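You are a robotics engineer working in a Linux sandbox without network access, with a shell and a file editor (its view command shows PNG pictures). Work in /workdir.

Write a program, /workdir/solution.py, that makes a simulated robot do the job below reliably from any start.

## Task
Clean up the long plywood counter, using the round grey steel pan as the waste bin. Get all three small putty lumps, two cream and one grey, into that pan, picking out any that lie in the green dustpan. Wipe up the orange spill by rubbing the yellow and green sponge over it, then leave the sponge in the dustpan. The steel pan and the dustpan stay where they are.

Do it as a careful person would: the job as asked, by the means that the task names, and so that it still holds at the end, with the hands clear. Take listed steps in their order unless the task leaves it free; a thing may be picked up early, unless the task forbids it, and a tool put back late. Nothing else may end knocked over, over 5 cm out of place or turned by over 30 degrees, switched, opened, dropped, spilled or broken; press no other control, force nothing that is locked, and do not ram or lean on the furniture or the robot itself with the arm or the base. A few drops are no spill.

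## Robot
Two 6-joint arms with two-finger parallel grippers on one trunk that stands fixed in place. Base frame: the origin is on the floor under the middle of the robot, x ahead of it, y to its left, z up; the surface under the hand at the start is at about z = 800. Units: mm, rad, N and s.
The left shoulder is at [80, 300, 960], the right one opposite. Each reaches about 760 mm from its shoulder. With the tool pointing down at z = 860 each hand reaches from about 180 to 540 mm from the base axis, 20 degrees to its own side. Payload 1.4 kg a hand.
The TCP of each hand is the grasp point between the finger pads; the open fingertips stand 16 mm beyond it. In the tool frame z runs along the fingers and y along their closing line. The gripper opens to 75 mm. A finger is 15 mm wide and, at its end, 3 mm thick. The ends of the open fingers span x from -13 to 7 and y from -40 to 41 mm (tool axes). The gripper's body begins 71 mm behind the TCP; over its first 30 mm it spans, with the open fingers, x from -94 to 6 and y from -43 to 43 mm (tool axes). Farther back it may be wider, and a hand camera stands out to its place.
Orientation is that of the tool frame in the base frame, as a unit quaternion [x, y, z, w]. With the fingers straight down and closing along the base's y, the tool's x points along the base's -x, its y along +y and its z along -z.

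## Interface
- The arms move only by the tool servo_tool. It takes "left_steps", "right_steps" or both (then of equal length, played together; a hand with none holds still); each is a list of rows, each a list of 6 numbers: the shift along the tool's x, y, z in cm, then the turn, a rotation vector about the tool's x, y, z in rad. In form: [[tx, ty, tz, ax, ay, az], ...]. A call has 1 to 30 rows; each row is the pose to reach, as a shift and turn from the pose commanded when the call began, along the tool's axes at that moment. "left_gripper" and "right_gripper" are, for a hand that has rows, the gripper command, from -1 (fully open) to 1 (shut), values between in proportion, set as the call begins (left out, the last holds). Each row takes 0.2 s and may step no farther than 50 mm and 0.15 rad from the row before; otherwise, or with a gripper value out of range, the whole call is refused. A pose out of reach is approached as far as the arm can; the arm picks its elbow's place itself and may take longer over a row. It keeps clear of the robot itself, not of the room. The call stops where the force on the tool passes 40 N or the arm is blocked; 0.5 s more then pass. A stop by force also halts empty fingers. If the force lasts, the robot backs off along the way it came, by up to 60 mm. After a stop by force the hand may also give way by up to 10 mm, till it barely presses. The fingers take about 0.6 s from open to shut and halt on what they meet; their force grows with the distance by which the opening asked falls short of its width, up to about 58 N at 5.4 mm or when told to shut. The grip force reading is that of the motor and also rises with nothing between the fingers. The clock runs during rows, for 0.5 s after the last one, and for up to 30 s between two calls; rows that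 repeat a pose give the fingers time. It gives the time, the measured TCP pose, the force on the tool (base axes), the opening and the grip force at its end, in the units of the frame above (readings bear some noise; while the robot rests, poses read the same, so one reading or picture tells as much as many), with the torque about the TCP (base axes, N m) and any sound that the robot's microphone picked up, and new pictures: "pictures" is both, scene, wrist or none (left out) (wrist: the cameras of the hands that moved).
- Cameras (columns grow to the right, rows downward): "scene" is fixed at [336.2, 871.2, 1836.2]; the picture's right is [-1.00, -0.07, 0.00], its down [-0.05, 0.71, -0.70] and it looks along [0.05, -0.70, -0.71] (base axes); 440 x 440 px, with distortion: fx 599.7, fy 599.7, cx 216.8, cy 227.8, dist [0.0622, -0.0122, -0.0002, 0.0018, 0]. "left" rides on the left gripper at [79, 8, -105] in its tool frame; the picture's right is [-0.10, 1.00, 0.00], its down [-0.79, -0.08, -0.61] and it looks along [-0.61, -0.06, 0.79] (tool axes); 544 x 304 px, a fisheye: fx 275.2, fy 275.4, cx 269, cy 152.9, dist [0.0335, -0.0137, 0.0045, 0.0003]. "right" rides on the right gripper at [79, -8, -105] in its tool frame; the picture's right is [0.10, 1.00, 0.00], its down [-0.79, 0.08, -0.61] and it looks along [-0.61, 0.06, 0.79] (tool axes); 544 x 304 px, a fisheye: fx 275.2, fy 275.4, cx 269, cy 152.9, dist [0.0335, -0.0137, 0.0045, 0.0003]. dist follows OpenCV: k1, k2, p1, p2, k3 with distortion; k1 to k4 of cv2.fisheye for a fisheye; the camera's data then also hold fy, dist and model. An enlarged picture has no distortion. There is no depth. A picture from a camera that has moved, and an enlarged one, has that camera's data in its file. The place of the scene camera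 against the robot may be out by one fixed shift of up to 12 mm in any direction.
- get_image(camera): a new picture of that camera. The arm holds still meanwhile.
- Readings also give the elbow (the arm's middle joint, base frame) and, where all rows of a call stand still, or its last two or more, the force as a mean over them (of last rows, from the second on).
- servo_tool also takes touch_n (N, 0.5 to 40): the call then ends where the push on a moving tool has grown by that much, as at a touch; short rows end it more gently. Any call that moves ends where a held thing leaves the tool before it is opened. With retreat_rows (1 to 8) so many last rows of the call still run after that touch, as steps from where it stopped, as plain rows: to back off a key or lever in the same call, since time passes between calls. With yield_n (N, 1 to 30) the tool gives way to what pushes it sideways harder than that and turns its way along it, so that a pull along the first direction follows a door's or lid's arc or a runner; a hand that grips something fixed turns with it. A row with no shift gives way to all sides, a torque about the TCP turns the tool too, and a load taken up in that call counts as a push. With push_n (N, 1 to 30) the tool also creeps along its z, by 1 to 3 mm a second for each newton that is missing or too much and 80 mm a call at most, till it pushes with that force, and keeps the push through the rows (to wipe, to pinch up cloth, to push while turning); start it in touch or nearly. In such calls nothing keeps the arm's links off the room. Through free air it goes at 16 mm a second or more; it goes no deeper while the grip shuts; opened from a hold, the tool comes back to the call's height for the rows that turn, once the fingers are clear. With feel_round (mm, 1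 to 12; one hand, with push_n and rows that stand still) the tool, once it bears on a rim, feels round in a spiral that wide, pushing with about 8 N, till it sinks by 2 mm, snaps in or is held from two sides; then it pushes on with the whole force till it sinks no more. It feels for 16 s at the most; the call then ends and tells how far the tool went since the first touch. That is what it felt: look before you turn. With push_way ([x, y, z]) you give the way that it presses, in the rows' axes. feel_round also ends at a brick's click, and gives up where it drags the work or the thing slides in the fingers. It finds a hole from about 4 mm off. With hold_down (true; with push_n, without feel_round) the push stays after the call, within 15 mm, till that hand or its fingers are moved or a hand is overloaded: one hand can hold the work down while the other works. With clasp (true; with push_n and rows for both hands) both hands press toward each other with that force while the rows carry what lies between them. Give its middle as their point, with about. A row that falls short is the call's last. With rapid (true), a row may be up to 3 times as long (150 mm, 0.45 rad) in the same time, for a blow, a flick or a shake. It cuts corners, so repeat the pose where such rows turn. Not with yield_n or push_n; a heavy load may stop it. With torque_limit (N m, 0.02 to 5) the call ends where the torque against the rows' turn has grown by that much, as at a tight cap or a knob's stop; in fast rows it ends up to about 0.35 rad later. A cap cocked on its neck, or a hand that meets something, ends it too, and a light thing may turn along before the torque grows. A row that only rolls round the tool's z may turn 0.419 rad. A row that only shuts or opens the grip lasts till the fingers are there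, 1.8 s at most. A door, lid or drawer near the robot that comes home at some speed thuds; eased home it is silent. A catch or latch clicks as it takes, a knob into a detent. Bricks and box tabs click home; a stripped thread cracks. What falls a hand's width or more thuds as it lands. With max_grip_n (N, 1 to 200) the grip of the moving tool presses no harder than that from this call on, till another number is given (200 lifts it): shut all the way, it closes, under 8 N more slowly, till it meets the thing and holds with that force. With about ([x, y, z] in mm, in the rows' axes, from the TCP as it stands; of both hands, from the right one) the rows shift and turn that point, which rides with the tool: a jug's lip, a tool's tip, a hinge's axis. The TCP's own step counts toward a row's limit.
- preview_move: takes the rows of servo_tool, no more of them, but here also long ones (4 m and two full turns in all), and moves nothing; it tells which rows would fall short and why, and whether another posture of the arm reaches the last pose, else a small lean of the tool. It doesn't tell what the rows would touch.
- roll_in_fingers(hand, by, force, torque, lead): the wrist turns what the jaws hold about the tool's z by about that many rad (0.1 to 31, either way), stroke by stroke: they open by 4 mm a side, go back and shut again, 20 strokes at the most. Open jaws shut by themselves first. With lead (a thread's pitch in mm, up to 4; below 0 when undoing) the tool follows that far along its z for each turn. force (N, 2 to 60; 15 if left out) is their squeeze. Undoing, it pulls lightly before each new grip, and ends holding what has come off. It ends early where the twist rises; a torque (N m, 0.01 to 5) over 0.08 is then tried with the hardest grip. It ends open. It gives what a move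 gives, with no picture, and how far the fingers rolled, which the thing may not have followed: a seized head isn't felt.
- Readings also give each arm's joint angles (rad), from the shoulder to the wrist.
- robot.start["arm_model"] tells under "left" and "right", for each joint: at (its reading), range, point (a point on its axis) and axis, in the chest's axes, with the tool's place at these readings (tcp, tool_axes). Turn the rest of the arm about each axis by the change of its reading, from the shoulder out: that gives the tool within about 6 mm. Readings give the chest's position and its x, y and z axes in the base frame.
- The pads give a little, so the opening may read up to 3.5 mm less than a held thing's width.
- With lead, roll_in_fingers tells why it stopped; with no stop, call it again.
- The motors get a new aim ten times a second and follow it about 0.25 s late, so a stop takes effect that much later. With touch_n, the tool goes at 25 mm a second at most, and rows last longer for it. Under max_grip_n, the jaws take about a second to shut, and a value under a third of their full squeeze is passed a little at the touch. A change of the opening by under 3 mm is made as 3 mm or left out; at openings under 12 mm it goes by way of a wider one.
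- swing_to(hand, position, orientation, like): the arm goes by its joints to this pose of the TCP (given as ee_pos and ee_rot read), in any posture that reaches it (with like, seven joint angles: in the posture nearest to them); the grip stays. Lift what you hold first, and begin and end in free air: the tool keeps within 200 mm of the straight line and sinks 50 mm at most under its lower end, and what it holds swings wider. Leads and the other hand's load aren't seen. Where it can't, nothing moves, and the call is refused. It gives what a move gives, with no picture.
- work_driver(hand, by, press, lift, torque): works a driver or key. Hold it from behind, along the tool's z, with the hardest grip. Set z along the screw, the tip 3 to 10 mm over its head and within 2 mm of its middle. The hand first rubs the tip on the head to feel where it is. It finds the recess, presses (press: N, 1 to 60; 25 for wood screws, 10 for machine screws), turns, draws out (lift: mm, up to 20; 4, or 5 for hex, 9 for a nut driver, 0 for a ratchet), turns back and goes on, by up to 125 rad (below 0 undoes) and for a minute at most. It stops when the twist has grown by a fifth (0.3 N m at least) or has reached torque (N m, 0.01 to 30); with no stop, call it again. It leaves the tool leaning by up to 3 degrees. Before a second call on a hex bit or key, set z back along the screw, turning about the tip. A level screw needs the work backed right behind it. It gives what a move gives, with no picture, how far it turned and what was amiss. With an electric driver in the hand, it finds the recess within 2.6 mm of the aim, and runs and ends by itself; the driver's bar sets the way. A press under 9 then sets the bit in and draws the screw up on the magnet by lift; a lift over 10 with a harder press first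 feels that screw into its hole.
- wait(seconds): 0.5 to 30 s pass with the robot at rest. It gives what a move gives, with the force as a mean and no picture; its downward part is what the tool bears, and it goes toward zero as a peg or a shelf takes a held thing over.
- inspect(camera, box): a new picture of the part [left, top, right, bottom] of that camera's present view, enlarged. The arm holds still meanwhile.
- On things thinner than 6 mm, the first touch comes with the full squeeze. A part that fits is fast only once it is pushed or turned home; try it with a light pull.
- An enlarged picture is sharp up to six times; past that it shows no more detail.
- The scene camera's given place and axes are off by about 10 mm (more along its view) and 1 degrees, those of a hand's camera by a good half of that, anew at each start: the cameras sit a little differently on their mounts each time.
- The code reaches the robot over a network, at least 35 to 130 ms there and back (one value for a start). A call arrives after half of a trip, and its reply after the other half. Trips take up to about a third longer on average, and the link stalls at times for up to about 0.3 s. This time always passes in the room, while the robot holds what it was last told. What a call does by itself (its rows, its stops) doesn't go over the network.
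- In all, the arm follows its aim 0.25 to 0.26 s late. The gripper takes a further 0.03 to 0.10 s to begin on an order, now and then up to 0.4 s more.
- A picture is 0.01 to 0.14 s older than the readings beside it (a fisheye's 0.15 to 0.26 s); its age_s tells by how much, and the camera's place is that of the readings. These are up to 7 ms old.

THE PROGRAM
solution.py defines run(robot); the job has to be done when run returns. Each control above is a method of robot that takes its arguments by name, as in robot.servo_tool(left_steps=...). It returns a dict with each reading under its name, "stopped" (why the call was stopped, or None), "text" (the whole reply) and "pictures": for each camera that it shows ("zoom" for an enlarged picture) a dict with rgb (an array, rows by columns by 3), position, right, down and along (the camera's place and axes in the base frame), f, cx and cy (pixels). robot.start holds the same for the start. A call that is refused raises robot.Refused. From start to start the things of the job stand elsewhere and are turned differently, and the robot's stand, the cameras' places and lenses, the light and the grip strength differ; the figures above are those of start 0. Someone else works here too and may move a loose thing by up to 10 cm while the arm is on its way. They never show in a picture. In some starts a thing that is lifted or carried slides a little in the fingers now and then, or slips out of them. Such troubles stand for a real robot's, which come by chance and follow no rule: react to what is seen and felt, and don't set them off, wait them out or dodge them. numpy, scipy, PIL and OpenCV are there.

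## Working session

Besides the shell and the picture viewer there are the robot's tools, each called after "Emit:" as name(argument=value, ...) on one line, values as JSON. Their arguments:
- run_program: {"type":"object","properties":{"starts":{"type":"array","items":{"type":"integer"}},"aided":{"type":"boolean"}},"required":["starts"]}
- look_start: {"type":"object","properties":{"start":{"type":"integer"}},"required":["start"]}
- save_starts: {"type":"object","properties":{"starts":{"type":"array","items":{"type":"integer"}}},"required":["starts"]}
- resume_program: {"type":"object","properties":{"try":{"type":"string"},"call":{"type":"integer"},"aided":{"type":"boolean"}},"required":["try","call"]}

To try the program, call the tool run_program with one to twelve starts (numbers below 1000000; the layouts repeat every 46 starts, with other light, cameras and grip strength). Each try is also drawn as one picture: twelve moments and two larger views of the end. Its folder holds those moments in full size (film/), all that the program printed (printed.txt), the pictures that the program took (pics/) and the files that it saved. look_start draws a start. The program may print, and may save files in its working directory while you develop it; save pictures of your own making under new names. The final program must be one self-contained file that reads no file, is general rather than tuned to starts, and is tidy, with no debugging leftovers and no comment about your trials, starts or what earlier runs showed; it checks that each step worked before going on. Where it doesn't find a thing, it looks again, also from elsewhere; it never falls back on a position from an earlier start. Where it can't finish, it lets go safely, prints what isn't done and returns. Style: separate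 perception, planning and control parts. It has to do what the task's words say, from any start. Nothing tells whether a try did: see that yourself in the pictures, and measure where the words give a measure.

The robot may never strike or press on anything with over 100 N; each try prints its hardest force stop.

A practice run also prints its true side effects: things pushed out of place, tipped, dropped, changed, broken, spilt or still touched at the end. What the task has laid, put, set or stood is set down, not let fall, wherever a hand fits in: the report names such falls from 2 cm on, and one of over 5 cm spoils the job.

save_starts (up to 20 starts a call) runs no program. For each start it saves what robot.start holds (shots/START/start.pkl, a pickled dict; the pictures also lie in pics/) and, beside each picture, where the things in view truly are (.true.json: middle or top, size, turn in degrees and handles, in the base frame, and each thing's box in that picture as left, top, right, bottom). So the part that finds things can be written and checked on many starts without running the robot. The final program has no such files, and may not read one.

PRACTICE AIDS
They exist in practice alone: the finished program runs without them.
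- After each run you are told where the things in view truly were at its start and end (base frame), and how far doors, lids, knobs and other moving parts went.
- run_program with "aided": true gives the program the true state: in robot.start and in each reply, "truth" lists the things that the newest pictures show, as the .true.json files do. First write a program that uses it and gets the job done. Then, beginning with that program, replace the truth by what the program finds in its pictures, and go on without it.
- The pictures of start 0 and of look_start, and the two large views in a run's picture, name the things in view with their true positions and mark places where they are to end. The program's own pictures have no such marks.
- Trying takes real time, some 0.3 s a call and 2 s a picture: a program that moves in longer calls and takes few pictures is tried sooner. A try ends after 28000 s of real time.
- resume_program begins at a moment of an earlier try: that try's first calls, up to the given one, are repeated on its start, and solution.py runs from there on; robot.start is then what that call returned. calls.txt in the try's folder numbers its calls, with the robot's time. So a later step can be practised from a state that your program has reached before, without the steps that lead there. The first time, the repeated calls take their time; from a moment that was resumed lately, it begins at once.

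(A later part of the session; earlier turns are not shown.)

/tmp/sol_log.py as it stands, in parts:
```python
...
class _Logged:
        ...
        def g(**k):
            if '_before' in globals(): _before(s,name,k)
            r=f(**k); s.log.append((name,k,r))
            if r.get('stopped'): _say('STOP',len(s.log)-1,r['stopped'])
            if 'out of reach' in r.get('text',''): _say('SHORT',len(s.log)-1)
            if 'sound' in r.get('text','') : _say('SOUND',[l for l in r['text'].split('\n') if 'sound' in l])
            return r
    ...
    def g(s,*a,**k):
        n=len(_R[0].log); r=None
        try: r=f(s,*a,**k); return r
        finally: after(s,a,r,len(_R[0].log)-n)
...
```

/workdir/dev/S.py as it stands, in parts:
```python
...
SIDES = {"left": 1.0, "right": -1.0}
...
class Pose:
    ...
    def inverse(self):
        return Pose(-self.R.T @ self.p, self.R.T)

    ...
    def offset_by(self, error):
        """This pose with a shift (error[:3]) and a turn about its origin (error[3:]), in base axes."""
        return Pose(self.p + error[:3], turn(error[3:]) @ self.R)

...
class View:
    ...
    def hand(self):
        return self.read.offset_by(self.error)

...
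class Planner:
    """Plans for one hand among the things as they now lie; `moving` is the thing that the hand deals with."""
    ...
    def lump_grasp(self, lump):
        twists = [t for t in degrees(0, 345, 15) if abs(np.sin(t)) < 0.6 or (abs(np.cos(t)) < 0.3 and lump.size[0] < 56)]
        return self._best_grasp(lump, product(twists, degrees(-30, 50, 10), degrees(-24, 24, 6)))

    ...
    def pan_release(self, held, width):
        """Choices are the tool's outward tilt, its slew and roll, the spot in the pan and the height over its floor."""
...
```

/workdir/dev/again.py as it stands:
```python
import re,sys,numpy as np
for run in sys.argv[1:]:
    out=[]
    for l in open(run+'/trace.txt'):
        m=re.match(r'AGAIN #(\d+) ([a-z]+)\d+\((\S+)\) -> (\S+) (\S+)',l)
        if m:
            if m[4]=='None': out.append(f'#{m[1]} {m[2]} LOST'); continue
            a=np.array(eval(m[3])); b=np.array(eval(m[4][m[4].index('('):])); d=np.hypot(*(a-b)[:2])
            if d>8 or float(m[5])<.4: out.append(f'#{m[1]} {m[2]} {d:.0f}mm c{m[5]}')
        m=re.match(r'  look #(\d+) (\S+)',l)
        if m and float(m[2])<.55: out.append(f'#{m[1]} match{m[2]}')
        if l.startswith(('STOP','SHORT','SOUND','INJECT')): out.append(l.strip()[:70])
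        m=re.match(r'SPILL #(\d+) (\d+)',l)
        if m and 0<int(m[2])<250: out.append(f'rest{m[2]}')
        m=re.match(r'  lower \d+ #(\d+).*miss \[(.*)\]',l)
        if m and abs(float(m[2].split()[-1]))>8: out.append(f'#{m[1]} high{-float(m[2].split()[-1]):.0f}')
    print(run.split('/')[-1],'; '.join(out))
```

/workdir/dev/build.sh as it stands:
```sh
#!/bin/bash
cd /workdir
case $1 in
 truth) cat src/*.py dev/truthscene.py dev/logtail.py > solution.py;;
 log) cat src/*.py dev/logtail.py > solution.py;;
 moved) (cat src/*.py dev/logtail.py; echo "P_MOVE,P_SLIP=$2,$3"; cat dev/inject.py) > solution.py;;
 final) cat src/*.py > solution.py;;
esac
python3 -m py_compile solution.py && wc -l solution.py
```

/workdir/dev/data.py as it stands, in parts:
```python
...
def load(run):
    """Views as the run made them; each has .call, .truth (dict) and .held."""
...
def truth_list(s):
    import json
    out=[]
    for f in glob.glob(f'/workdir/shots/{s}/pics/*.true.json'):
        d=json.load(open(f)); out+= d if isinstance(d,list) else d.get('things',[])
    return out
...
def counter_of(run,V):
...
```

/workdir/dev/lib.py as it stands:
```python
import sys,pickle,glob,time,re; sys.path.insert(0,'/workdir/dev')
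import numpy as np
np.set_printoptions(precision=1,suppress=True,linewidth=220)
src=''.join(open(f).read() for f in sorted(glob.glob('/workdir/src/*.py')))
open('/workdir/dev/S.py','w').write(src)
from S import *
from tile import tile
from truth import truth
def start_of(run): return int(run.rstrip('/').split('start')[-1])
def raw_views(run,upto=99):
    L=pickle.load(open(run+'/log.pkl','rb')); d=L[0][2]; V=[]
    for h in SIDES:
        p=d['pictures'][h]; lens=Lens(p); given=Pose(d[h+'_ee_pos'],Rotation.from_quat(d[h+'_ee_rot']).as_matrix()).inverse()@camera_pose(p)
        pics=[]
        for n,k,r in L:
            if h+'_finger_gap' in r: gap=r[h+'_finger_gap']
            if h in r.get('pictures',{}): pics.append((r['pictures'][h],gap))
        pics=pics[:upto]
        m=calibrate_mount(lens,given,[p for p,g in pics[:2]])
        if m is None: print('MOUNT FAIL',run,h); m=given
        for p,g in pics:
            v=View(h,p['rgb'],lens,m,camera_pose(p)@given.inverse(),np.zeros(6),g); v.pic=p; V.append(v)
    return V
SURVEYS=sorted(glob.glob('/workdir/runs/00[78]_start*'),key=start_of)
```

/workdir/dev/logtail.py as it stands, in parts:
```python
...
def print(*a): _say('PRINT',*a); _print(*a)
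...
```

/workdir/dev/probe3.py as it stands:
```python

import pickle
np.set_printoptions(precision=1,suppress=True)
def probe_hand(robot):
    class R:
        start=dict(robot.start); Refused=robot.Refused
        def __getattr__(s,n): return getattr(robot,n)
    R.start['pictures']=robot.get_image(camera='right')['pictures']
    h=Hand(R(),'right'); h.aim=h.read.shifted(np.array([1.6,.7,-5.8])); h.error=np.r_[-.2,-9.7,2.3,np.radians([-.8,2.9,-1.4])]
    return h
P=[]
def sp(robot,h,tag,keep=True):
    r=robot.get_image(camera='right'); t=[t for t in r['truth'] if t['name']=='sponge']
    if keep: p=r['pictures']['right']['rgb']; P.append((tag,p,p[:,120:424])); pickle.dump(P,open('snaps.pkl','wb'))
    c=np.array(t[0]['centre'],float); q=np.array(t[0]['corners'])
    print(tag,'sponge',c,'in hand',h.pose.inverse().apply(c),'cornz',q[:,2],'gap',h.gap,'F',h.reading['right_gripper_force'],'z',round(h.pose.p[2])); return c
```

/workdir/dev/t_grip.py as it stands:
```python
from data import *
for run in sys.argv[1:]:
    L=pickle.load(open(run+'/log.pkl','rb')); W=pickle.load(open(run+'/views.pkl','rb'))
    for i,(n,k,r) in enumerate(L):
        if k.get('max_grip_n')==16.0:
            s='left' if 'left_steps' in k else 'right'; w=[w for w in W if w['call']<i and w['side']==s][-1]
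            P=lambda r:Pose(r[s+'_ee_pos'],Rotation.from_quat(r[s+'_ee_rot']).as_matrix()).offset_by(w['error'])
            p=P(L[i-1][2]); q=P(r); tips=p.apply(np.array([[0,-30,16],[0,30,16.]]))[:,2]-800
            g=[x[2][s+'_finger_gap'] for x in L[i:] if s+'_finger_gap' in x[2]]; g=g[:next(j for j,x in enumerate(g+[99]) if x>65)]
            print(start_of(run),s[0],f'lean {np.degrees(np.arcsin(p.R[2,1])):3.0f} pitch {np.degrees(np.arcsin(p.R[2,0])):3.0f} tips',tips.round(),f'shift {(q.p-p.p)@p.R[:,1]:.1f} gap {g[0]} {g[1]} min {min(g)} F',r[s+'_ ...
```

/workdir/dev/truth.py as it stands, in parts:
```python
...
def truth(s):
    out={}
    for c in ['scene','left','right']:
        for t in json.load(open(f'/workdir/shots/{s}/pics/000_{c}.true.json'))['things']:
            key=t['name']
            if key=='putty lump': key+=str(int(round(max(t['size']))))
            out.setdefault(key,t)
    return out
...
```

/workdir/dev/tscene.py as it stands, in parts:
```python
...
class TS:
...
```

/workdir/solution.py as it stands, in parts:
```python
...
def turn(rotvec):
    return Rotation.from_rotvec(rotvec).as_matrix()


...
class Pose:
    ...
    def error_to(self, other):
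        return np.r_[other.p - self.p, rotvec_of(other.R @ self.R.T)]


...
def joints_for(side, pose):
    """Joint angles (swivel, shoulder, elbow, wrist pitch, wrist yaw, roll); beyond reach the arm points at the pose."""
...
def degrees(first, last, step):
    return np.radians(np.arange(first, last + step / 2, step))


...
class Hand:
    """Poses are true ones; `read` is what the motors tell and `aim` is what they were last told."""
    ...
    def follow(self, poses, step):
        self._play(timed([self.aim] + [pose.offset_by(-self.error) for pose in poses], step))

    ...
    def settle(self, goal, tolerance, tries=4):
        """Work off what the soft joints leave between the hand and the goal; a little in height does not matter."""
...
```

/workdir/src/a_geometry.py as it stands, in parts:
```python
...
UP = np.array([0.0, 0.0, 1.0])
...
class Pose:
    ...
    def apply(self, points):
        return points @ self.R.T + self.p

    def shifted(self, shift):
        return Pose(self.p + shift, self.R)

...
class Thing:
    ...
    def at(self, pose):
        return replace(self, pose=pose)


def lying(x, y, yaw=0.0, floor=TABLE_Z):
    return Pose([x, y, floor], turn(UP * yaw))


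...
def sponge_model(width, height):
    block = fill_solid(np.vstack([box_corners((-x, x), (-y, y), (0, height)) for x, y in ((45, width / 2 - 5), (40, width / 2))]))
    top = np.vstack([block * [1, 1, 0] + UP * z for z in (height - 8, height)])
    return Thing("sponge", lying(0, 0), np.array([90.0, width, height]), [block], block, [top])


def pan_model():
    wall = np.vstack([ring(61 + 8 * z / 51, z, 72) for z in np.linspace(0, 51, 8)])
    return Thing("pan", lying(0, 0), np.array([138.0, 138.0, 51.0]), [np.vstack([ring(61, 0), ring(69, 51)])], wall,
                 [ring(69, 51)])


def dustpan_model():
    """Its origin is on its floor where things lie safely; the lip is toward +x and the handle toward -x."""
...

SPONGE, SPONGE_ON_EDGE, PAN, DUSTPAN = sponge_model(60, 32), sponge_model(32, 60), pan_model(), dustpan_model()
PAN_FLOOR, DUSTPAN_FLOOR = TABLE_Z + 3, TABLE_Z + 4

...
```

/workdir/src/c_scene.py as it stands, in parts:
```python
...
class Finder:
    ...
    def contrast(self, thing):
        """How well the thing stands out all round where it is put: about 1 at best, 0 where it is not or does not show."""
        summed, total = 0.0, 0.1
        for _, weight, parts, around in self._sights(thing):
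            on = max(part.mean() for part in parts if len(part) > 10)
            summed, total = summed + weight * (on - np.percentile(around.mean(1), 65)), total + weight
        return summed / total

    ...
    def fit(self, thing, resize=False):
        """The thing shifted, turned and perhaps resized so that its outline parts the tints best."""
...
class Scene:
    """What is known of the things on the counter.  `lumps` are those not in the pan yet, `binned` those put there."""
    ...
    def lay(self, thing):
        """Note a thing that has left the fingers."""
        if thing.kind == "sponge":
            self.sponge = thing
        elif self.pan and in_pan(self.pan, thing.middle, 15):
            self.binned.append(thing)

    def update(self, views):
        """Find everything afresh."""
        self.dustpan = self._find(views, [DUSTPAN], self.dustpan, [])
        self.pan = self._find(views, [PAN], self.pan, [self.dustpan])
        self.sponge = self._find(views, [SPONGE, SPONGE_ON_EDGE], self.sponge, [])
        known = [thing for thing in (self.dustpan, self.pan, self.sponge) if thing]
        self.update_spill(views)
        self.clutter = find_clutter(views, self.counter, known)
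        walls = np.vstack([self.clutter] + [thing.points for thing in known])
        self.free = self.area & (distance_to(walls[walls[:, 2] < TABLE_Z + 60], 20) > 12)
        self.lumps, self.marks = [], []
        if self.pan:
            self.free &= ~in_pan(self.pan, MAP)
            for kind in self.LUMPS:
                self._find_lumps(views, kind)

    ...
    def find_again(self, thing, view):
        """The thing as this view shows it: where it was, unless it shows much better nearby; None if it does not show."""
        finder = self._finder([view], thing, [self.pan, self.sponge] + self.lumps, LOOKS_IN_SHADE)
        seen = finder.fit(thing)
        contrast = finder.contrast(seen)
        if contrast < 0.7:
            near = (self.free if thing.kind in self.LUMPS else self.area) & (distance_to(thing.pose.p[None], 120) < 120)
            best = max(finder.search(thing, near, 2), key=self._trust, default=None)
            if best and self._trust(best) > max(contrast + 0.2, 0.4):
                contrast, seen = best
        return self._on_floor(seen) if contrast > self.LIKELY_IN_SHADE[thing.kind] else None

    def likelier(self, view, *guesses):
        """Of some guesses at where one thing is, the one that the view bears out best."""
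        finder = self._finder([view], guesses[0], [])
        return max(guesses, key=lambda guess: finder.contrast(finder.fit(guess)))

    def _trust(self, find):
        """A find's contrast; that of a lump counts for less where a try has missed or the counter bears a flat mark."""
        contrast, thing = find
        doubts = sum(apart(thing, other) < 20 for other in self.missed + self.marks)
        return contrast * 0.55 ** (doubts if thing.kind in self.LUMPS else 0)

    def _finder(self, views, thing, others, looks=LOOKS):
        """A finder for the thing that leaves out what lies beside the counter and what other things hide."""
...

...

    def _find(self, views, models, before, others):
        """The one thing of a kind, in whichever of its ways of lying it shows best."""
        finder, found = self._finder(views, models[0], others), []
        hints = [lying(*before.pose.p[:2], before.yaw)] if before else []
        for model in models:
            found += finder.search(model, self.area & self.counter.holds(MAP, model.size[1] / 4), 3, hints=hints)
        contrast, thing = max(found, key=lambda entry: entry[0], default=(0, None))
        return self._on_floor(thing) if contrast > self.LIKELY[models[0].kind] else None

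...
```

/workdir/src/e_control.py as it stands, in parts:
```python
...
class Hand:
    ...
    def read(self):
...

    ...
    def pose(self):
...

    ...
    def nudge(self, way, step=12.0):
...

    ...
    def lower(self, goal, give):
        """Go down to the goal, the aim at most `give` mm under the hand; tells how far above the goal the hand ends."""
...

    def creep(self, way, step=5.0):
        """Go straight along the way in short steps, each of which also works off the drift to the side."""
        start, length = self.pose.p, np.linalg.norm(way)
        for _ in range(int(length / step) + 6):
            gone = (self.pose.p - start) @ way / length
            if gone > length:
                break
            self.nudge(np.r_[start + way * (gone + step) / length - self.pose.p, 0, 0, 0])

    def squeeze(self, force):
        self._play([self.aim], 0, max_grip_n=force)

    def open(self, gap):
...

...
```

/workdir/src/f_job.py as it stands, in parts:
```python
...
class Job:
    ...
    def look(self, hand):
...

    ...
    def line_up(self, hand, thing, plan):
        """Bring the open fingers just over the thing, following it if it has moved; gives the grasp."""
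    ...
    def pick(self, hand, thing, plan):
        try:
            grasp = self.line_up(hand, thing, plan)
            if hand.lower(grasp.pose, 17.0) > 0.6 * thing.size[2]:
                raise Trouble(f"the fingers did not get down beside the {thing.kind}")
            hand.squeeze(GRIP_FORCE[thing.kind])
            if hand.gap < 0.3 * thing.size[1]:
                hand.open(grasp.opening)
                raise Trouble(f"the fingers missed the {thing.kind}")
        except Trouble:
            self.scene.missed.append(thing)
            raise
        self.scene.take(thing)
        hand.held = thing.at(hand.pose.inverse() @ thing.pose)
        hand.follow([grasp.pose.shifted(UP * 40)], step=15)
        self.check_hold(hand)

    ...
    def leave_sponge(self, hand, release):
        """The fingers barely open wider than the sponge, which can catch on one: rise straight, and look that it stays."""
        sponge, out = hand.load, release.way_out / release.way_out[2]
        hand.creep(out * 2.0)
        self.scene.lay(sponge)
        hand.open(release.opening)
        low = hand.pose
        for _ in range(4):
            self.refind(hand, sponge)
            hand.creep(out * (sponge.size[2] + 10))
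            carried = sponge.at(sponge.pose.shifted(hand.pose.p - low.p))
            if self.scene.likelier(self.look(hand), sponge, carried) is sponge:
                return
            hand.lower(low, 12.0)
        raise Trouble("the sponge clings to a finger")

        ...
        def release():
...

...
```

View /workdir/view/w.png

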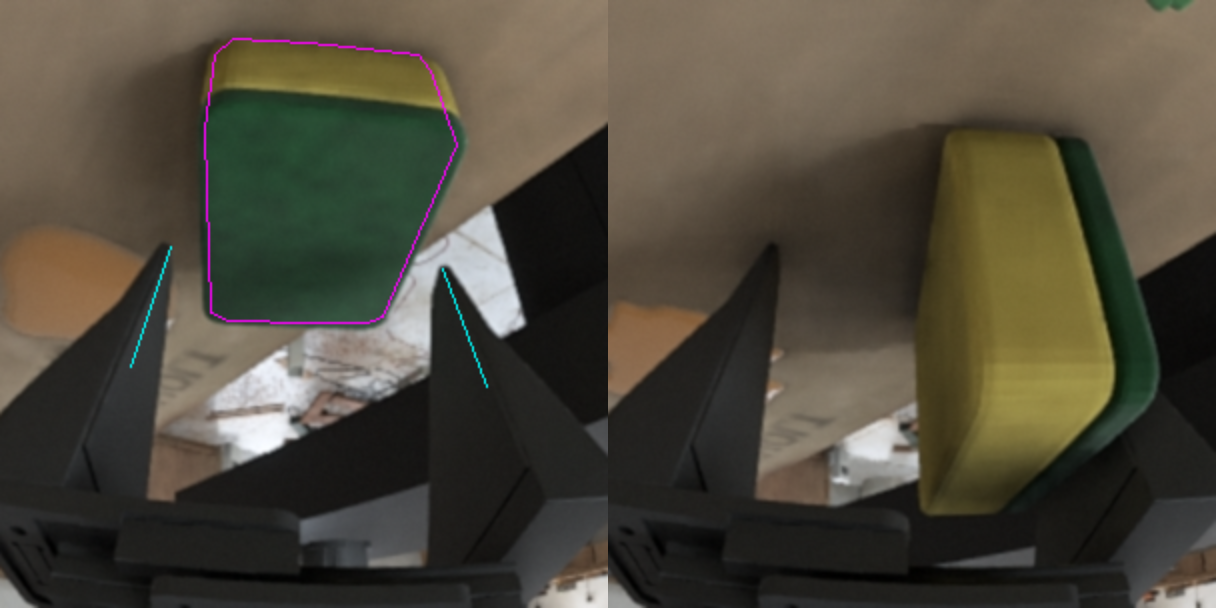

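```bash
cd /workdir; python3 - <<'EOF'
p='src/e_control.py'; s=open(p).read()
old=s[s.index("    def creep("):s.index("    def squeeze(")]
new='''    def creep(self, way, step=4.0, give=18.0):
        """Go straight along the way in short steps that also work off the drift to the side; ends where it is held up."""
        start, length = self.pose.p, np.linalg.norm(way)
        along = way / length
        for _ in range(int(length / step) + 8):
            gone = (self.pose.p - start) @ along
            if gone > length or (self.aim.p - self.read.p) @ along > give:
                break
            self.nudge(np.r_[start + along * (gone + step) - self.pose.p, 0, 0, 0])

'''
s=s.replace(old,new); open(p,'w').write(s)
p='src/f_job.py'; s=open(p).read()
s=s.replace('''            grasp = self.line_up(hand, thing, plan)
''','''            grasp = self.line_up(hand, thing, plan)
            if thing.kind == "sponge":
                hand.creep(grasp.pose.p + UP * 10 - hand.pose.p)
''')
old=s[s.index("        sponge, out = hand.load"):s.index("            hand.lower(low, 12.0)")]
new='''        out = release.way_out / release.way_out[2]
        hand.creep(out * 2.0)
        sponge, low = hand.load, hand.pose
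        self.scene.lay(sponge)
        hand.open(release.opening)
        for _ in range(4):
            sponge = self.scene.best_fit(self.look(hand), [model.at(sponge.pose) for model in SPONGES])
            hand.creep(out * (sponge.size[2] + 10))
            carried = sponge.at(sponge.pose.shifted(hand.pose.p - low.p))
            if self.scene.best_fit(self.look(hand), [sponge, carried]).pose.p[2] < sponge.pose.p[2] + 10:
                return
'''
s=s.replace(old,new); open(p,'w').write(s)
p='src/c_scene.py'; s=open(p).read()
old=s[s.index("    def likelier("):s.index("    def _trust(")]
new='''    def best_fit(self, view, guesses):
        """Of some guesses at how one thing lies, the one that the view bears out best, fitted to it."""
        finder = self._finder([view], guesses[0], [])
        return max(map(finder.fit, guesses), key=finder.contrast)

'''
s=s.replace(old,new).replace("[SPONGE, SPONGE_ON_EDGE]","SPONGES"); open(p,'w').write(s)
p='src/a_geometry.py'; s=open(p).read()
s=s.replace("SPONGE, SPONGE_ON_EDGE, PAN, DUSTPAN = sponge_model(60, 32), sponge_model(32, 60), pan_model(), dustpan_model()\n",
"PAN, DUSTPAN = pan_model(), dustpan_model()\nSPONGES = [sponge_model(60, 32), sponge_model(32, 60)]  # lying flat, and standing on a long edge\n")
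open(p,'w').write(s)
EOF
cd dev; sed -i 's/^from S import \*/from S import *\nSPONGE,SPONGE_ON_EDGE=SPONGES/' lib.py; python3 - <<'EOF'
from data import *
print([ (t['name'],t['size']) for t in truth_list(0) if t['name']=='sponge'][:1])
for run in sorted(glob.glob('../runs/03[01]_*')):
    V=load(run); sc=Scene(counter_of(run,V)); i=max(i for i,v in enumerate(V) if v.held); a,b=V[i+1],V[i+2]
    held=Pose(*[x for x in (a.hand.p,a.hand.R)])
    m=re.findall(r'AGAIN #%d spon90\((-?\d+),(-?\d+),(-?\d+)\)'%a.call,open(run+'/trace.txt').read())[0]; x,y,yaw=map(float,m)
    z=a.hand.apply(V[i].held[1])[:,2].min()+3
    F=sc._finder([a],SPONGE,[]); G=[F.fit(M.at(lying(x,y,np.radians(yaw),z))) for M in SPONGES]; s=max(G,key=F.contrast)
    F2=sc._finder([b],SPONGE,[]); H=[F2.fit(g) for g in (s,s.at(s.pose.shifted(b.hand.p-a.hand.p)))]
    print(start_of(run),round(z),[round(float(F.contrast(g)),2) for g in G],[round(float(F2.contrast(g)),2) for g in H])
EOF
cat t_plan3.py; grep -B3 -A1 "^OPEN" ../runs/031_start353/trace.txt | grep -E "lower|OPEN" | cut -c1-150
```

```text
from tscene import *
import S
def ang(R): return f'p{np.degrees(np.arcsin(R[2,0])):.0f} l{np.degrees(np.arcsin(R[2,1])):.0f}'
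d0=S.degrees
for s in map(int,sys.argv[1:]):
    try: sc=TS(truth(s))
    except KeyError as e: print(s,'missing',e); continue
    sc.lumps=[]; out=[]
    for tip,lean in ((8,0),):
        S.TIP_HEIGHT['sponge']=tip; S.degrees=lambda a,b,c:(d0(-lean,lean,lean or 1) if (a,b,c)==(-8,8,8) else d0(a,b,c))
        P=Planner('right',np.zeros(6),sc,sc.sponge); c,g=P.sponge_grasp(sc.sponge,True)
        if g is None: out.append('NOSPONGE'); continue
        cw,w=P.strokes(g.held); cd,r=P.dustpan_release(g.held)
        out.append(f'{c-cw-cd:.1f}+{cw:.1f}+{cd:.1f} {ang(g.pose.R)}')
    print(s,*out,sep=' | ',flush=True)
  lower 3 #75 t155 l [660.7  61.2 833.5] lag [ 2.2 -0.4 -3.8] gap 18.6 miss [-0.3  0.   0.1]
OPEN #76 t156 l [661.5  60.8 834.1] lag [ 1.4  0.  -4.4] gap 32.6
  lower 4 #101 t211 l [661.3  62.4 838.7] lag [ 0.3 -0.4 -3.7] gap 26.6 miss [-1.2 -0.1 -0.7]
OPEN #102 t212 l [661.6  62.5 838.2] lag [-0.  -0.5 -3.2] gap 40.5
  lower 4 #130 t270 r [644.1  46.2 853.8] lag [ 3.9  0.6 -1.1] gap 37.1 miss [-0.7 -0.5 -0.9]
OPEN #131 t271 r [646.2  47.7 856.6] lag [ 1.8 -0.9 -3.9] gap 51.0
  lower 8 #222 t479 r [ 573.2 -275.4  828.7] lag [ -3.8   0.8 -11.3] gap 29.8 miss [-0.6 -0.2 -0.4]
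OPEN #225 t483 r [ 569.7 -276.8  831.4] lag [-0.4  0.2 -4.2] gap 74.6Traceback (most recent call last):
  File "<stdin>", line 2, in <module>
KeyError: 'size'
```

```bash
cd /workdir/dev; cat tscene.py; python3 - <<'EOF'
from data import *
t=[t for t in truth_list(0) if t['name']=='sponge'][0]; print(t)
for run in sorted(glob.glob('../runs/03[01]_*')):
    V=load(run); sc=Scene(counter_of(run,V)); i=max(i for i,v in enumerate(V) if v.held); a,b=V[i+1],V[i+2]
    m=re.findall(r'AGAIN #%d spon90\((-?\d+),(-?\d+),(-?\d+)\)'%a.call,open(run+'/trace.txt').read())[0]; x,y,yaw=map(float,m)
    z=a.hand.apply(V[i].held[1])[:,2].min()+3
    F=sc._finder([a],SPONGE,[]); G=[F.fit(M.at(lying(x,y,np.radians(yaw),z))) for M in SPONGES]; s=max(G,key=F.contrast)
    F2=sc._finder([b],SPONGE,[]); H=[F2.fit(g) for g in (s,s.at(s.pose.shifted(b.hand.p-a.hand.p)))]
    print(start_of(run),round(z),[round(float(F.contrast(g)),2) for g in G],[round(float(F2.contrast(g)),2) for g in H])
EOF
```

```text
from lib import *
class TS:
    def __init__(s,T):
        def L(t,z=800,dx=0): return lying(t['centre'][0]+dx,t['centre'][1],np.radians(t.get('yaw',0)),z)
        s.pan=PAN.at(L(T['drip pan'])); s.dustpan=DUSTPAN.at(L(T['dustpan'],dx=38))
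        off=np.r_[np.array(T['dustpan']['centre'][:2])-[462,-270],0]
        sp=T['sponge']
        if 'corners' in sp:
            c=np.array(sp['corners']); e=max((c[1]-c[0])[:2],(c[2]-c[1])[:2],key=np.linalg.norm); yaw=np.arctan2(e[1],e[0])
        else: yaw=np.radians(sp['yaw'])
        s.sponge=SPONGE.at(lying(*sp['centre'][:2],yaw))
        s.lumps=[lump_model('grey lump' if n==36 else 'cream lump',n).at(L(T[f'putty lump{n}'],804 if n==70 else 800)) for n in (70,50,36) if f'putty lump{n}' in T]
        s.spill=np.vstack([ring(r,800) for r in (20,43)])+[390,60,0]+off
        s.clutter=np.vstack([np.vstack([ring(r,z) for r in (20,40,61) for z in (900,916)])+[476,451,0]+off, lying(423+off[0],536+off[1],np.radians(-58)).apply(fill_solid(box_corners((-145,105),(-35,35),(0,75))))])
    @property
    def things(s): return [s.pan,s.dustpan,s.sponge]+s.lumps
{'name': 'sponge', 'centre': [397.0, -42.0, 816.0], 'corners': [[446.0, -65.0, 803.0], [437.0, -6.0, 817.0], [348.0, -19.0, 829.0], [357.0, -78.0, 803.0]], 'top_z': 832.0, 'box': [214, 240, 255, 255]}
315 810 [0.83, 0.11] [0.9, 0.43]
330 811 [0.89, 0.12] [0.89, 0.53]
333 810 [0.85, 0.15] [0.88, 0.51]
339 811 [0.87, 0.71] [0.57, 0.38]
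340 814 [0.78, 0.1] [0.65, 0.34]
342 811 [0.77, 0.0] [0.88, 0.48]
343 812 [0.75, 0.14] [0.87, 0.53]
340 811 [0.85, 0.04] [0.85, 0.44]
350 812 [0.85, 0.11] [0.88, 0.48]
352 810 [0.89, 0.12] [0.9, 0.56]
353 809 [0.85, 0.13] [0.89, 0.46]
355 813 [0.39, 0.44] [0.75, 0.66]
357 817 [0.76, 0.07] [0.82, 0.48]
359 808 [0.85, 0.11] [0.88, 0.52]
```

```bash
cd /workdir; sed -i 's/_on_floor/on_floor/g' src/c_scene.py; python3 - <<'EOF'
p='src/c_scene.py'; s=open(p).read()
old=s[s.index("    def on_floor("):s.index("    def _find(self")]
s=s.replace(old,'').replace("    def best_fit(",old.replace("thing):\n",'thing):\n        """The thing lying on the counter or, where that is under it, in the dustpan."""\n',1)+"    def best_fit(")
open(p,'w').write(s)
p='src/f_job.py'; s=open(p).read()
s=s.replace("sponge, low = hand.load, hand.pose","sponge, low = self.scene.on_floor(hand.load), hand.pose")
open(p,'w').write(s)
EOF
cd dev; cat > t_fall.py <<'EOF'
from tscene import *
for s in map(int,sys.argv[1:]):
    try: sc=TS(truth(s))
    except KeyError as e: print(s,'missing',e); continue
    if np.linalg.norm(sc.pan.pose.p[:2]-[60,-300])<640 and np.linalg.norm(sc.pan.pose.p[:2]-[60,300])<640: continue
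    out=[]; L=sc.lumps; sc.lumps=[]
    for lump in L:
        o=[]
        for side in SIDES:
            P=Planner(side,np.zeros(6),sc,lump); c,g=P.lump_grasp(lump)
            if g is None:
                l2=lump.at(lying(450,0,np.pi/2)); c,g=P.lump_grasp(l2); tag='~'
            else: tag=''
            cr,r=P.pan_release(g.held,lump.size[1]) if g else (0,None)
            o.append(f'{side[0]}{tag}'+(f'{r.pose.apply(g.held.points)[:,2].min()-803:.0f}/{cr:.0f}' if r else 'X'))
        out.append(f'{lump.size[0]:.0f}: '+' '.join(o))
    print(s,sc.pan.pose.p[:2],*out,sep=' | ',flush=True)
EOF
(timeout 550 python3 t_fall.py $(seq 0 2 45) > /tmp/o1 2>&1 & timeout 550 python3 t_fall.py $(seq 1 2 45) > /tmp/o2 2>&1; wait); cat /tmp/o1 /tmp/o2
```

```text
0 | [617.  20.] | 70: l~2/1 r6/1 | 50: l8/1 r~8/2 | 36: l7/1 r11/3
10 | [628.  93.] | 70: l~X r13/4 | 50: l3/1 r~18/10 | 36: l5/1 r~19/10
12 | [628.   8.] | 70: l~10/2 r6/1 | 50: l7/1 r11/3 | 36: l8/2 r~10/2
16 | [609. -38.] | 70: l~11/3 r2/1 | 50: l8/2 r5/1 | 36: l11/3 r~5/1
18 | [580. -77.] | 70: l~10/2 r0/0 | 50: l8/2 r1/0 | 36: l10/2 r0/0
22 | [657. -62.] | 70: l~17/7 r6/1 | 50: l20/11 r~10/2 | 36: l18/9 r10/2
26 | [ 585. -100.] | 70: l~12/3 r0/0 | 50: l11/3 r1/0 | 36: l12/3 r2/0
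32 | [702.  11.] | 70: l~17/8 r17/7 | 50: l19/11 r~21/13 | 36: l18/10 r~21/15
34 | [699.   3.] | 70: l~17/8 r19/21 | 50: l19/11 r25/24 | 36: l19/11 r~14/19
36 | [690.  -4.] | 70: l~18/9 r14/4 | 50: l14/6 r~16/6 | 36: l18/9 r19/9
38 | [601.  62.] | 70: l~5/1 r7/2 | 50: l2/1 r13/4 | 36: l3/1 r11/3
40 | [650.  77.] | 70: l~10/2 r14/5 | 50: l9/2 r~16/7 | 36: l8/2 r19/11
42 | [657. -50.] | 70: l~16/6 r6/2 | 50: l15/6 r11/3 | 36: l17/8 r10/3
1 | [631. -29.] | 70: l~12/3 r5/1 | 50: l6/2 r4/1 | 36: l12/3 r10/2
5 | [631.  45.] | 70: l~6/1 r13/4 | 50: l9/2 r~14/5 | 36: l9/2 r~14/5
11 | [615.  30.] | 70: l~7/1 r6/1 | 50: l4/1 r12/3 | 36: l6/1 r~11/3
13 | [682.  -7.] | 70: l~16/6 r12/4 | 50: l18/7 r15/8 | 36: l18/8 r18/9
15 | [611. -33.] | 70: l~10/2 r4/1 | 50: l10/2 r4/1 | 36: l10/2 r7/1
19 | [530. 135.] | 70: l~0/0 r6/1 | 50: l0/0 r11/3 | 36: l0/0 r~12/3
23 | [597.  56.] | 70: l~0/1 r6/1 | 50: l2/1 r10/3 | 36: l2/1 r11/3
25 | [671.  30.] | 70: l~12/3 r16/6 | 50: l12/3 r19/10 | 36: l14/5 r~19/11
27 | [635. -52.] | 70: l~13/4 r5/1 | 50: l13/4 r~8/2 | 36: l14/4 r9/2
31 | [667.  60.] | 70: l~13/4 r15/5 | 50: l12/3 r18/10 | 36: l11/3 r21/13
35 | [609. -38.] | 70: l~12/3 r2/1 | 50: l8/2 r~3/1 | 36: l10/2 r6/1
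37 | [617. -49.] | 70: l~12/3 r2/1 | 50: l12/3 r5/1 | 36: l12/3 r5/1
39 | [645.  25.] | 70: l~10/2 r10/3 | 50: l12/3 r~11/4 | 36: l11/2 r16/6
41 | [655. -29.] | 70: l~14/5 r7/2 | 50: l14/4 r12/4 | 36: l16/6 r13/4
43 | [700.   9.] | 70: l~19/10 r16/6 | 50: l18/10 r~17/9 | 36: l18/8 r~20/11
```

```bash
cd /workdir; dev/build.sh log
```

```text
1694 solution.py
```

Emit:
run_program(starts=[355,362,366,367,354,324,376])

```text
start 355: the program ran to its end; ended at 622 s after 321 calls; force stops 0; side effects: none; picture: runs/033_start355/film.png
truly, at the start (base frame, mm): putty lump middle [450.0, -220.0, 818.0], turned -90.0 degrees; drip pan middle [530.0, 77.0, 825.0], turned 105.0 degrees; putty lump middle [412.0, 191.0, 810.0], turned 106.0 degrees; putty lump middle [295.0, 322.0, 807.0], turned 18.0 degrees; sponge middle [324.0, -7.0, 816.0]; dustpan middle [412.0, -220.0, 832.0], turned 0.0 degrees; disc sander middle [373.0, 586.0, 856.0], turned -58.0 degrees; masonry bit middle [670.0, 249.0, 805.0], turned -82.0 degrees
truly, at the end (base frame, mm): putty lump middle [535.0, 91.0, 826.0], turned -124.0 degrees; drip pan middle [529.0, 77.0, 825.0], turned 105.0 degrees; putty lump middle [535.0, 50.0, 814.0], turned -125.0 degrees; putty lump middle [513.0, 82.0, 811.0], turned -25.0 degrees; sponge middle [454.0, -215.0, 836.0]; dustpan middle [412.0, -220.0, 832.0], turned 0.0 degrees; disc sander switch middle [376.0, 580.0, 871.0], slid to -0.0 (shut 0.0, open 12.0); disc sander middle [373.0, 586.0, 856.0], turned -58.0 degrees
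truly, parts that move: disc sander switch slides from 0 (shut) to 12 (open) mm: -0 at the start, -0 to -0 on the way, -0 at the end
Done.

start 362: the program ran to its end; ended at 576 s after 289 calls; force stops 0; side effects: none; picture: runs/033_start362/film.png
truly, at the start (base frame, mm): putty lump middle [550.0, -270.0, 818.0], turned -90.0 degrees; drip pan middle [650.0, 77.0, 825.0], turned 0.0 degrees; putty lump middle [527.0, 281.0, 810.0], turned -130.0 degrees; putty lump middle [465.0, 195.0, 807.0], turned 160.0 degrees; sponge middle [412.0, -62.0, 816.0]; dustpan middle [512.0, -270.0, 832.0], turned 0.0 degrees; disc sander switch middle [476.0, 530.0, 871.0], slid to -0.0 (shut 0.0, open 12.0); disc sander middle [473.0, 536.0, 856.0], turned -58.0 degrees; masonry bit middle [770.0, 199.0, 805.0], turned -82.0 degrees
truly, at the end (base frame, mm): putty lump middle [663.0, 73.0, 827.0], turned 45.0 degrees; drip pan middle [650.0, 77.0, 825.0], turned 0.0 degrees; putty lump middle [674.0, 94.0, 814.0], turned 171.0 degrees; putty lump middle [685.0, 50.0, 811.0], turned -172.0 degrees; sponge middle [567.0, -278.0, 820.0]; dustpan middle [512.0, -270.0, 832.0], turned 0.0 degrees; disc sander switch middle [476.0, 530.0, 871.0], slid to -0.0 (shut 0.0, open 12.0); disc sander middle [473.0, 536.0, 856.0], turned -58.0 degrees
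truly, parts that move: disc sander switch slides from 0 (shut) to 12 (open) mm: -0 at the start, -0 to -0 on the way, -0 at the end
Done.

start 366: the program ran to its end; ended at 583 s after 296 calls; force stops 0; side effects: none; picture: runs/033_start366/film.png
truly, at the start (base frame, mm): putty lump middle [500.0, -220.0, 818.0], turned -90.0 degrees; drip pan middle [592.0, 50.0, 825.0], turned -163.0 degrees; putty lump middle [553.0, 208.0, 810.0], turned -80.0 degrees; putty lump middle [436.0, 339.0, 807.0], turned 131.0 degrees; sponge middle [380.0, -31.0, 816.0]; dustpan middle [462.0, -220.0, 832.0], turned 0.0 degrees; disc sander switch middle [426.0, 580.0, 871.0], slid to -0.0 (shut 0.0, open 12.0); disc sander middle [423.0, 586.0, 856.0], turned -58.0 degrees; masonry bit middle [720.0, 249.0, 805.0], turned -82.0 degrees
truly, at the end (base frame, mm): putty lump middle [608.0, 60.0, 824.0], turned 25.0 degrees; drip pan middle [593.0, 51.0, 825.0], turned -163.0 degrees; putty lump middle [577.0, 25.0, 814.0], turned 151.0 degrees; putty lump middle [582.0, 50.0, 812.0], turned 142.0 degrees; sponge middle [514.0, -228.0, 820.0]; dustpan middle [462.0, -220.0, 832.0], turned 0.0 degrees; disc sander switch middle [426.0, 580.0, 871.0], slid to -0.0 (shut 0.0, open 12.0); disc sander middle [423.0, 586.0, 856.0], turned -58.0 degrees
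truly, parts that move: disc sander switch slides from 0 (shut) to 12 (open) mm: -0 at the start, -0 to -0 on the way, -0 at the end
Done.

start 367: the program ran to its end; ended at 577 s after 296 calls; force stops 0; side effects: none; picture: runs/033_start367/film.png
truly, at the start (base frame, mm): putty lump middle [500.0, -270.0, 818.0], turned -90.0 degrees; drip pan middle [568.0, -39.0, 825.0], turned -11.0 degrees; putty lump middle [459.0, 282.0, 810.0], turned 129.0 degrees; putty lump middle [508.0, 134.0, 807.0], turned -169.0 degrees; sponge middle [365.0, -60.0, 816.0]; dustpan middle [462.0, -270.0, 832.0], turned 0.0 degrees; disc sander switch middle [426.0, 530.0, 871.0], slid to -0.0 (shut 0.0, open 12.0); disc sander middle [423.0, 536.0, 856.0], turned -58.0 degrees; masonry bit middle [720.0, 199.0, 805.0], turned -82.0 degrees
truly, at the end (base frame, mm): putty lump middle [585.0, -20.0, 822.0], turned -160.0 degrees; drip pan middle [569.0, -38.0, 825.0], turned -11.0 degrees; putty lump middle [548.0, -47.0, 814.0], turned 126.0 degrees; putty lump middle [593.0, -45.0, 811.0], turned 172.0 degrees; sponge middle [502.0, -268.0, 820.0]; dustpan middle [462.0, -270.0, 832.0], turned 0.0 degrees; disc sander switch middle [426.0, 530.0, 871.0], slid to -0.0 (shut 0.0, open 12.0); disc sander middle [423.0, 536.0, 856.0], turned -58.0 degrees; socket box plug middle [180.0, -717.0, 1220.0], turned -180.0 degrees
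truly, parts that move: disc sander switch slides from 0 (shut) to 12 (open) mm: -0 at the start, -0 to -0 on the way, -0 at the end
Done.

start 354: the program ran to its end; ended at 545 s after 291 calls; force stops 0; side effects: none; picture: runs/033_start354/film.png
truly, at the start (base frame, mm): putty lump middle [550.0, -270.0, 818.0], turned -90.0 degrees; drip pan middle [702.0, 11.0, 825.0], turned 147.0 degrees; putty lump middle [648.0, 200.0, 810.0], turned 39.0 degrees; putty lump middle [526.0, 230.0, 807.0], turned -48.0 degrees; sponge middle [511.0, -62.0, 816.0]; dustpan middle [512.0, -270.0, 832.0], turned 0.0 degrees; disc sander switch middle [476.0, 530.0, 871.0], slid to -0.0 (shut 0.0, open 12.0); disc sander middle [473.0, 536.0, 856.0], turned -58.0 degrees; masonry bit middle [770.0, 199.0, 805.0], turned -82.0 degrees
truly, at the end (base frame, mm): putty lump middle [705.0, 25.0, 823.0], turned 48.0 degrees; drip pan middle [702.0, 11.0, 825.0], turned 146.0 degrees; putty lump middle [695.0, -24.0, 814.0], turned 34.0 degrees; sponge middle [569.0, -268.0, 820.0]; dustpan middle [512.0, -270.0, 832.0], turned 0.0 degrees; disc sander switch middle [476.0, 530.0, 871.0], slid to -0.0 (shut 0.0, open 12.0); disc sander middle [473.0, 536.0, 856.0], turned -58.0 degrees; socket box plug middle [230.0, -717.0, 1220.0], turned -180.0 degrees
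truly, parts that move: disc sander switch slides from 0 (shut) to 12 (open) mm: -0 at the start, -0 to -0 on the way, -0 at the end
Done.

start 324: the program ran to its end; ended at 591 s after 289 calls; force stops 0; side effects: none; picture: runs/033_start324/film.png
truly, at the start (base frame, mm): putty lump middle [500.0, -270.0, 818.0], turned -90.0 degrees; drip pan middle [571.0, -12.0, 825.0], turned 79.0 degrees; putty lump middle [508.0, 283.0, 810.0], turned 36.0 degrees; putty lump middle [372.0, 161.0, 807.0], turned -37.0 degrees; sponge middle [416.0, -57.0, 816.0]; dustpan middle [462.0, -270.0, 832.0], turned 0.0 degrees; disc sander switch middle [426.0, 530.0, 871.0], slid to -0.0 (shut 0.0, open 12.0); disc sander middle [423.0, 536.0, 856.0], turned -58.0 degrees; masonry bit middle [720.0, 199.0, 805.0], turned -82.0 degrees
truly, at the end (base frame, mm): putty lump middle [560.0, -6.0, 818.0], turned -138.0 degrees; drip pan middle [574.0, -14.0, 825.0], turned 79.0 degrees; putty lump middle [600.0, -34.0, 814.0], turned -59.0 degrees; putty lump middle [576.0, 30.0, 811.0], turned -19.0 degrees; sponge middle [502.0, -270.0, 820.0]; dustpan middle [462.0, -270.0, 832.0], turned 0.0 degrees; disc sander switch middle [426.0, 530.0, 871.0], slid to -0.0 (shut 0.0, open 12.0); disc sander middle [423.0, 536.0, 856.0], turned -58.0 degrees
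truly, parts that move: disc sander switch slides from 0 (shut) to 12 (open) mm: -0 at the start, -0 to -0 on the way, -0 at the end
Done.

start 376: the program ran to its end; ended at 727 s after 364 calls; force stops 0; side effects: none; picture: runs/033_start376/film.png
truly, at the start (base frame, mm): putty lump middle [451.0, -269.0, 818.0], turned -91.0 degrees; drip pan middle [550.0, -38.0, 825.0], turned 10.0 degrees; putty lump middle [518.0, 176.0, 810.0], turned 68.0 degrees; putty lump middle [367.0, 215.0, 807.0], turned 143.0 degrees; sponge middle [380.0, -66.0, 816.0]; dustpan middle [413.0, -268.0, 832.0], turned -1.0 degrees; disc sander switch middle [376.0, 530.0, 871.0], slid to -0.0 (shut 0.0, open 12.0); disc sander middle [373.0, 536.0, 856.0], turned -58.0 degrees; masonry bit middle [670.0, 199.0, 805.0], turned -82.0 degrees
truly, at the end (base frame, mm): putty lump middle [546.0, -36.0, 818.0], turned -166.0 degrees; drip pan middle [550.0, -38.0, 825.0], turned 10.0 degrees; putty lump middle [590.0, -43.0, 814.0], turned 96.0 degrees; putty lump middle [560.0, -66.0, 811.0], turned 172.0 degrees; sponge middle [454.0, -270.0, 820.0]; dustpan middle [413.0, -268.0, 832.0], turned -1.0 degrees; disc sander switch middle [376.0, 530.0, 871.0], slid to -0.0 (shut 0.0, open 12.0); disc sander middle [373.0, 536.0, 856.0], turned -58.0 degrees; socket box plug middle [130.0, -717.0, 1220.0], turned -180.0 degrees
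truly, parts that move: disc sander switch slides from 0 (shut) to 12 (open) mm: -0 at the start, -0 to -0 on the way, -0 at the end
Setback: the fingers missed the grey lump
Done.
```

```bash
cd /workdir/dev; python3 t_grip.py ../runs/033_*; python3 again.py ../runs/033_* | cut -c1-250; cat > t_desc.py <<'EOF'
from data import *
for run in sys.argv[1:]:
    L=pickle.load(open(run+'/log.pkl','rb')); V=load(run)
    n=next(i for i,(n,k,r) in enumerate(L) if k.get('max_grip_n')==16.0); v=[v for v in V if v.call<n][-1]
    x,y,a=map(float,re.findall(r'AGAIN #%d \S+ -> spon90\((-?\d+),(-?\d+),(-?\d+)\)'%v.call,open(run+'/trace.txt').read())[0])
    fit=SPONGE.at(lying(x,y,np.radians(a))); o=[]
    for i in range(v.call-1,n+1):
        r=L[i][2]
        if 'right_ee_pos' not in r: continue
        p=Pose(r['right_ee_pos'],Rotation.from_quat(r['right_ee_rot']).as_matrix()).offset_by(v.error)
        t=fit.pose.inverse().apply(p.apply(np.array([0,0,16.]))); o.append(f'{t[2]:.0f}:{t[1]:.0f}')
    print(start_of(run),v.call,n,*o)
EOF
python3 t_desc.py ../runs/031_* ../runs/033_*; grep -B9 -A6 -E "SQUEEZE.* gap 2[0-9]\.[0-9] (9|10)\." ../runs/033_start355/trace.txt | cut -c1-150; grep -E "SEARCH.*grey|AGAIN.*grey|PRINT" ../runs/033_start376/trace.txt | head -12 | cut -c1-150
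```

```text
324 r lean  -0 pitch -20 tips [10.  9.] shift -0.8 gap 37.0 34.6 min 34.6 F 9.7
354 r lean   0 pitch -25 tips [10. 10.] shift -0.9 gap 35.7 35.4 min 35.4 F 9.9
355 r lean  -4 pitch -20 tips [12.  7.] shift 4.2 gap 25.2 25.5 min 24.3 F 10.7
362 r lean  -1 pitch -25 tips [8. 8.] shift 1.1 gap 36.7 35.5 min 35.5 F 10.4
366 r lean  -4 pitch -30 tips [16. 12.] shift -0.7 gap 33.5 26.7 min 26.3 F 9.6
367 r lean   0 pitch -20 tips [10. 10.] shift -0.1 gap 37.9 35.3 min 34.2 F 9.2
376 r lean   0 pitch -10 tips [8. 8.] shift -0.2 gap 39.8 37.1 min 37.1 F 9.8
033_start324 #47 grey 3mm c0.34; #51 grey 1mm c0.32
033_start354 #98 match0.10
033_start355 #139 high10; rest41
033_start362 #47 grey 4mm c0.20; #51 grey 2mm c0.26
033_start366 #219 dust 10mm c0.87
033_start367 #142 high13
033_start376 #47 grey 9mm c0.15; #52 grey 8mm c0.18; #55 grey 4mm c0.18; #60 grey 6mm c0.14; #65 match0.54; #65 grey 5mm c0.11; #117 grey 3mm c0.24; #120 grey 2mm c0.27; #207 high13
340 187 191 37:1 23:0 10:-1 7:-1 6:-1
350 186 190 43:-1 31:-1 19:1 8:-0 8:-1
352 223 227 38:2 26:-0 14:-0 9:0 9:1
353 180 184 39:1 29:0 18:0 12:0 10:-1
355 195 200 44:1 33:-2 25:-0 17:4 9:-1 9:-4
357 184 188 41:-0 28:-0 17:-0 9:1 9:1
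359 178 182 41:-0 29:-1 17:-1 10:-1 9:-0
324 183 191 41:1 40:0 36:1 32:0 27:0 24:0 20:-0 10:1 9:2
354 182 191 41:1 38:1 34:1 30:1 25:2 22:0 17:1 12:2 10:1 9:0
355 192 202 42:-0 41:-2 39:-3 34:-0 33:-2 29:1 26:1 20:3 11:-7 9:-3 8:1
362 186 194 40:1 37:1 35:-1 30:1 27:0 23:0 18:0 8:2 8:1
366 188 196 46:0 44:1 40:1 36:1 32:0 28:0 23:-0 14:1 14:1
367 191 199 41:0 38:0 34:-1 30:-1 25:-1 21:-0 17:-0 10:1 10:1
376 259 268 40:-0 38:-1 35:-1 31:-0 27:-1 24:-0 20:-1 16:0 8:-0 8:-1
  SEARCH 12 0.32 grey36(340,173,106) 0.24 grey36(343,231,-77) 0.21 grey36(346,-298,-6) 0.20 grey36(289,336,19)
SCENE #182 dust219(451,-220,0) pan138(526,77,0) spon90(322,-8,121) binned 3 spill 424 clutter 5294 []
travel #184 t383 r [324.1 -13.1 879.7] lag [-1.1  2.5 -2.2] gap 75.0 err [-1.6 -9.7 -0.6] [-0.4  2.1 -1.4]
  look #186 0.74 [-1.8 -9.2  1.2] [-0.8  2.4 -1.1]
AGAIN #186 spon90(322,-8,121) -> spon90(325,-9,121) 0.89
  settle 4 #190 t389 r [325.5 -12.  857.8] lag [ 2.3  2.  -1.4] gap 75.0 miss [0.5 0.3 0.7]
  look #192 0.72 [-3.4 -9.2  0.8] [-0.7  2.5 -1.2]
AGAIN #192 spon90(325,-9,121) -> spon90(324,-10,121) 0.89
  lower 2 #201 t399 r [327.6 -12.2 824.3] lag [-1.9 -2.9 -2.7] gap 75.0 miss [-2.2 -0.4  3.3]
SQUEEZE #202 t403 r [324.5 -15.1 822.7] lag [ 1.2 -0.  -1.1] gap 25.2 10.7
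follow #203 t406 r [323.3 -14.6 861.5] lag [2.1 2.  6.1] gap 25.5 miss [2.1 2.  6.1]
travel #204 t410 r [396.7  64.6 859.1] lag [-2.1  0.7 -6.4] gap 25.5 err [-2.8 -8.8 -0.3] [-0.1  1.9 -1.1]
  look #206 0.73 [-4.  -7.4 -1. ] [-0.4  1.8 -1.5]
follow #207 t414 r [395.6  65.9 822. ] lag [ -0.9  -0.6 -10.3] gap 25.5 miss [ -0.9  -0.6 -10.3]
follow #208 t420 r [388.6  72.8 821.5] lag [ 6.1 -7.5 -9.8] gap 24.3 miss [ 6.1 -7.5 -9.8]
follow #209 t426 r [388.7  72.3 821.8] lag [  6.   -7.  -10.1] gap 24.3 miss [  6.   -7.  -10.1]
  SEARCH 14 0.27 grey36(348,-228,45) 0.25 grey36(340,128,-79) 0.21 grey36(288,288,30) 0.21 grey36(720,-450,67)
  SEARCH 1 0.16 grey36(715,-456,-94)
AGAIN #47 grey36(720,-450,67) -> grey36(715,-458,79) 0.15
  SEARCH 1 0.19 grey36(707,-457,82) 0.12 grey36(638,-410,145)
AGAIN #52 grey36(715,-458,79) -> grey36(707,-456,77) 0.18
  SEARCH 1 0.18 grey36(710,-460,-92) 0.16 grey36(647,-412,94)
AGAIN #55 grey36(707,-456,77) -> grey36(709,-460,89) 0.18
  SEARCH 1 0.14 grey36(704,-463,-94) 0.13 grey36(647,-416,95)
AGAIN #60 grey36(709,-460,89) -> grey36(704,-463,86) 0.14
  SEARCH 1 0.12 grey36(649,-416,100) 0.11 grey36(708,-465,93)
AGAIN #65 grey36(704,-463,86) -> grey36(708,-466,94) 0.11
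PRINT Setback: the fingers missed the grey lump
```

```bash
cd /workdir; cat > dev/p3b.py <<'EOF'
def run(robot):
    h=probe_hand(robot); home=h.pose; h.follow([home.shifted(UP*120)],step=20); T=[]
    n0=Hand.nudge
    def n1(s,*a): n0(s,*a); T.append(s.pose)
    Hand.nudge=n1; rng=np.random.default_rng(0)
    def V(v): return np.r_[v,0,0,0]
    def A(goal):
        h.creep(goal.p+UP*10-h.pose.p); h.lower(goal,17)
    def straight(goal):
        for _ in range(6):
            left=h.pose.p[2]-goal.p[2]
            if left<1.5: break
            h.nudge(V(-UP*min(left,11)),8.)
    def B(goal,up=30):
        over=goal.shifted(UP*31); miss=np.zeros(6)
        for _ in range(4):
            h.nudge(miss+V(UP*up)); h.nudge(V(-UP*up)); miss=h.pose.error_to(over)
            if abs(miss[:3]@goal.R[:,1])<1.2: break
        T.clear(); T.append(h.pose); straight(goal)
    goals=[Pose([324,-10,890],home.R),Pose([330,-30,890],turn(UP*.5)@home.R),Pose([420,-70,890],turn(UP*-.4)@home.R)]
    for g in goals:
        print('goal',g.p,np.degrees(joints_for('right',g)))
        for name,f in (('A',A),('B',B),('S',straight)):
            for k in range(2):
                d=np.r_[rng.uniform(-4,4,2),0]; h.follow([g.shifted(UP*60+d*6),g.shifted(UP*50+d)],step=25); h.settle(g.shifted(UP*31),1.67); n=len(T); T[:]=[h.pose]; f(g)
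                tip=g.apply(np.array([0,0,16.]))
                print(name,*[f'{(q:=p.apply(np.array([0,0,16.]))-tip)[2]+8:.0f}:{q@(g.R[:,1]*[1,1,0]):.0f}' for p in T])
EOF
cat src/*.py dev/probe3.py dev/p3b.py > solution.py
```

```text
(no output)
```

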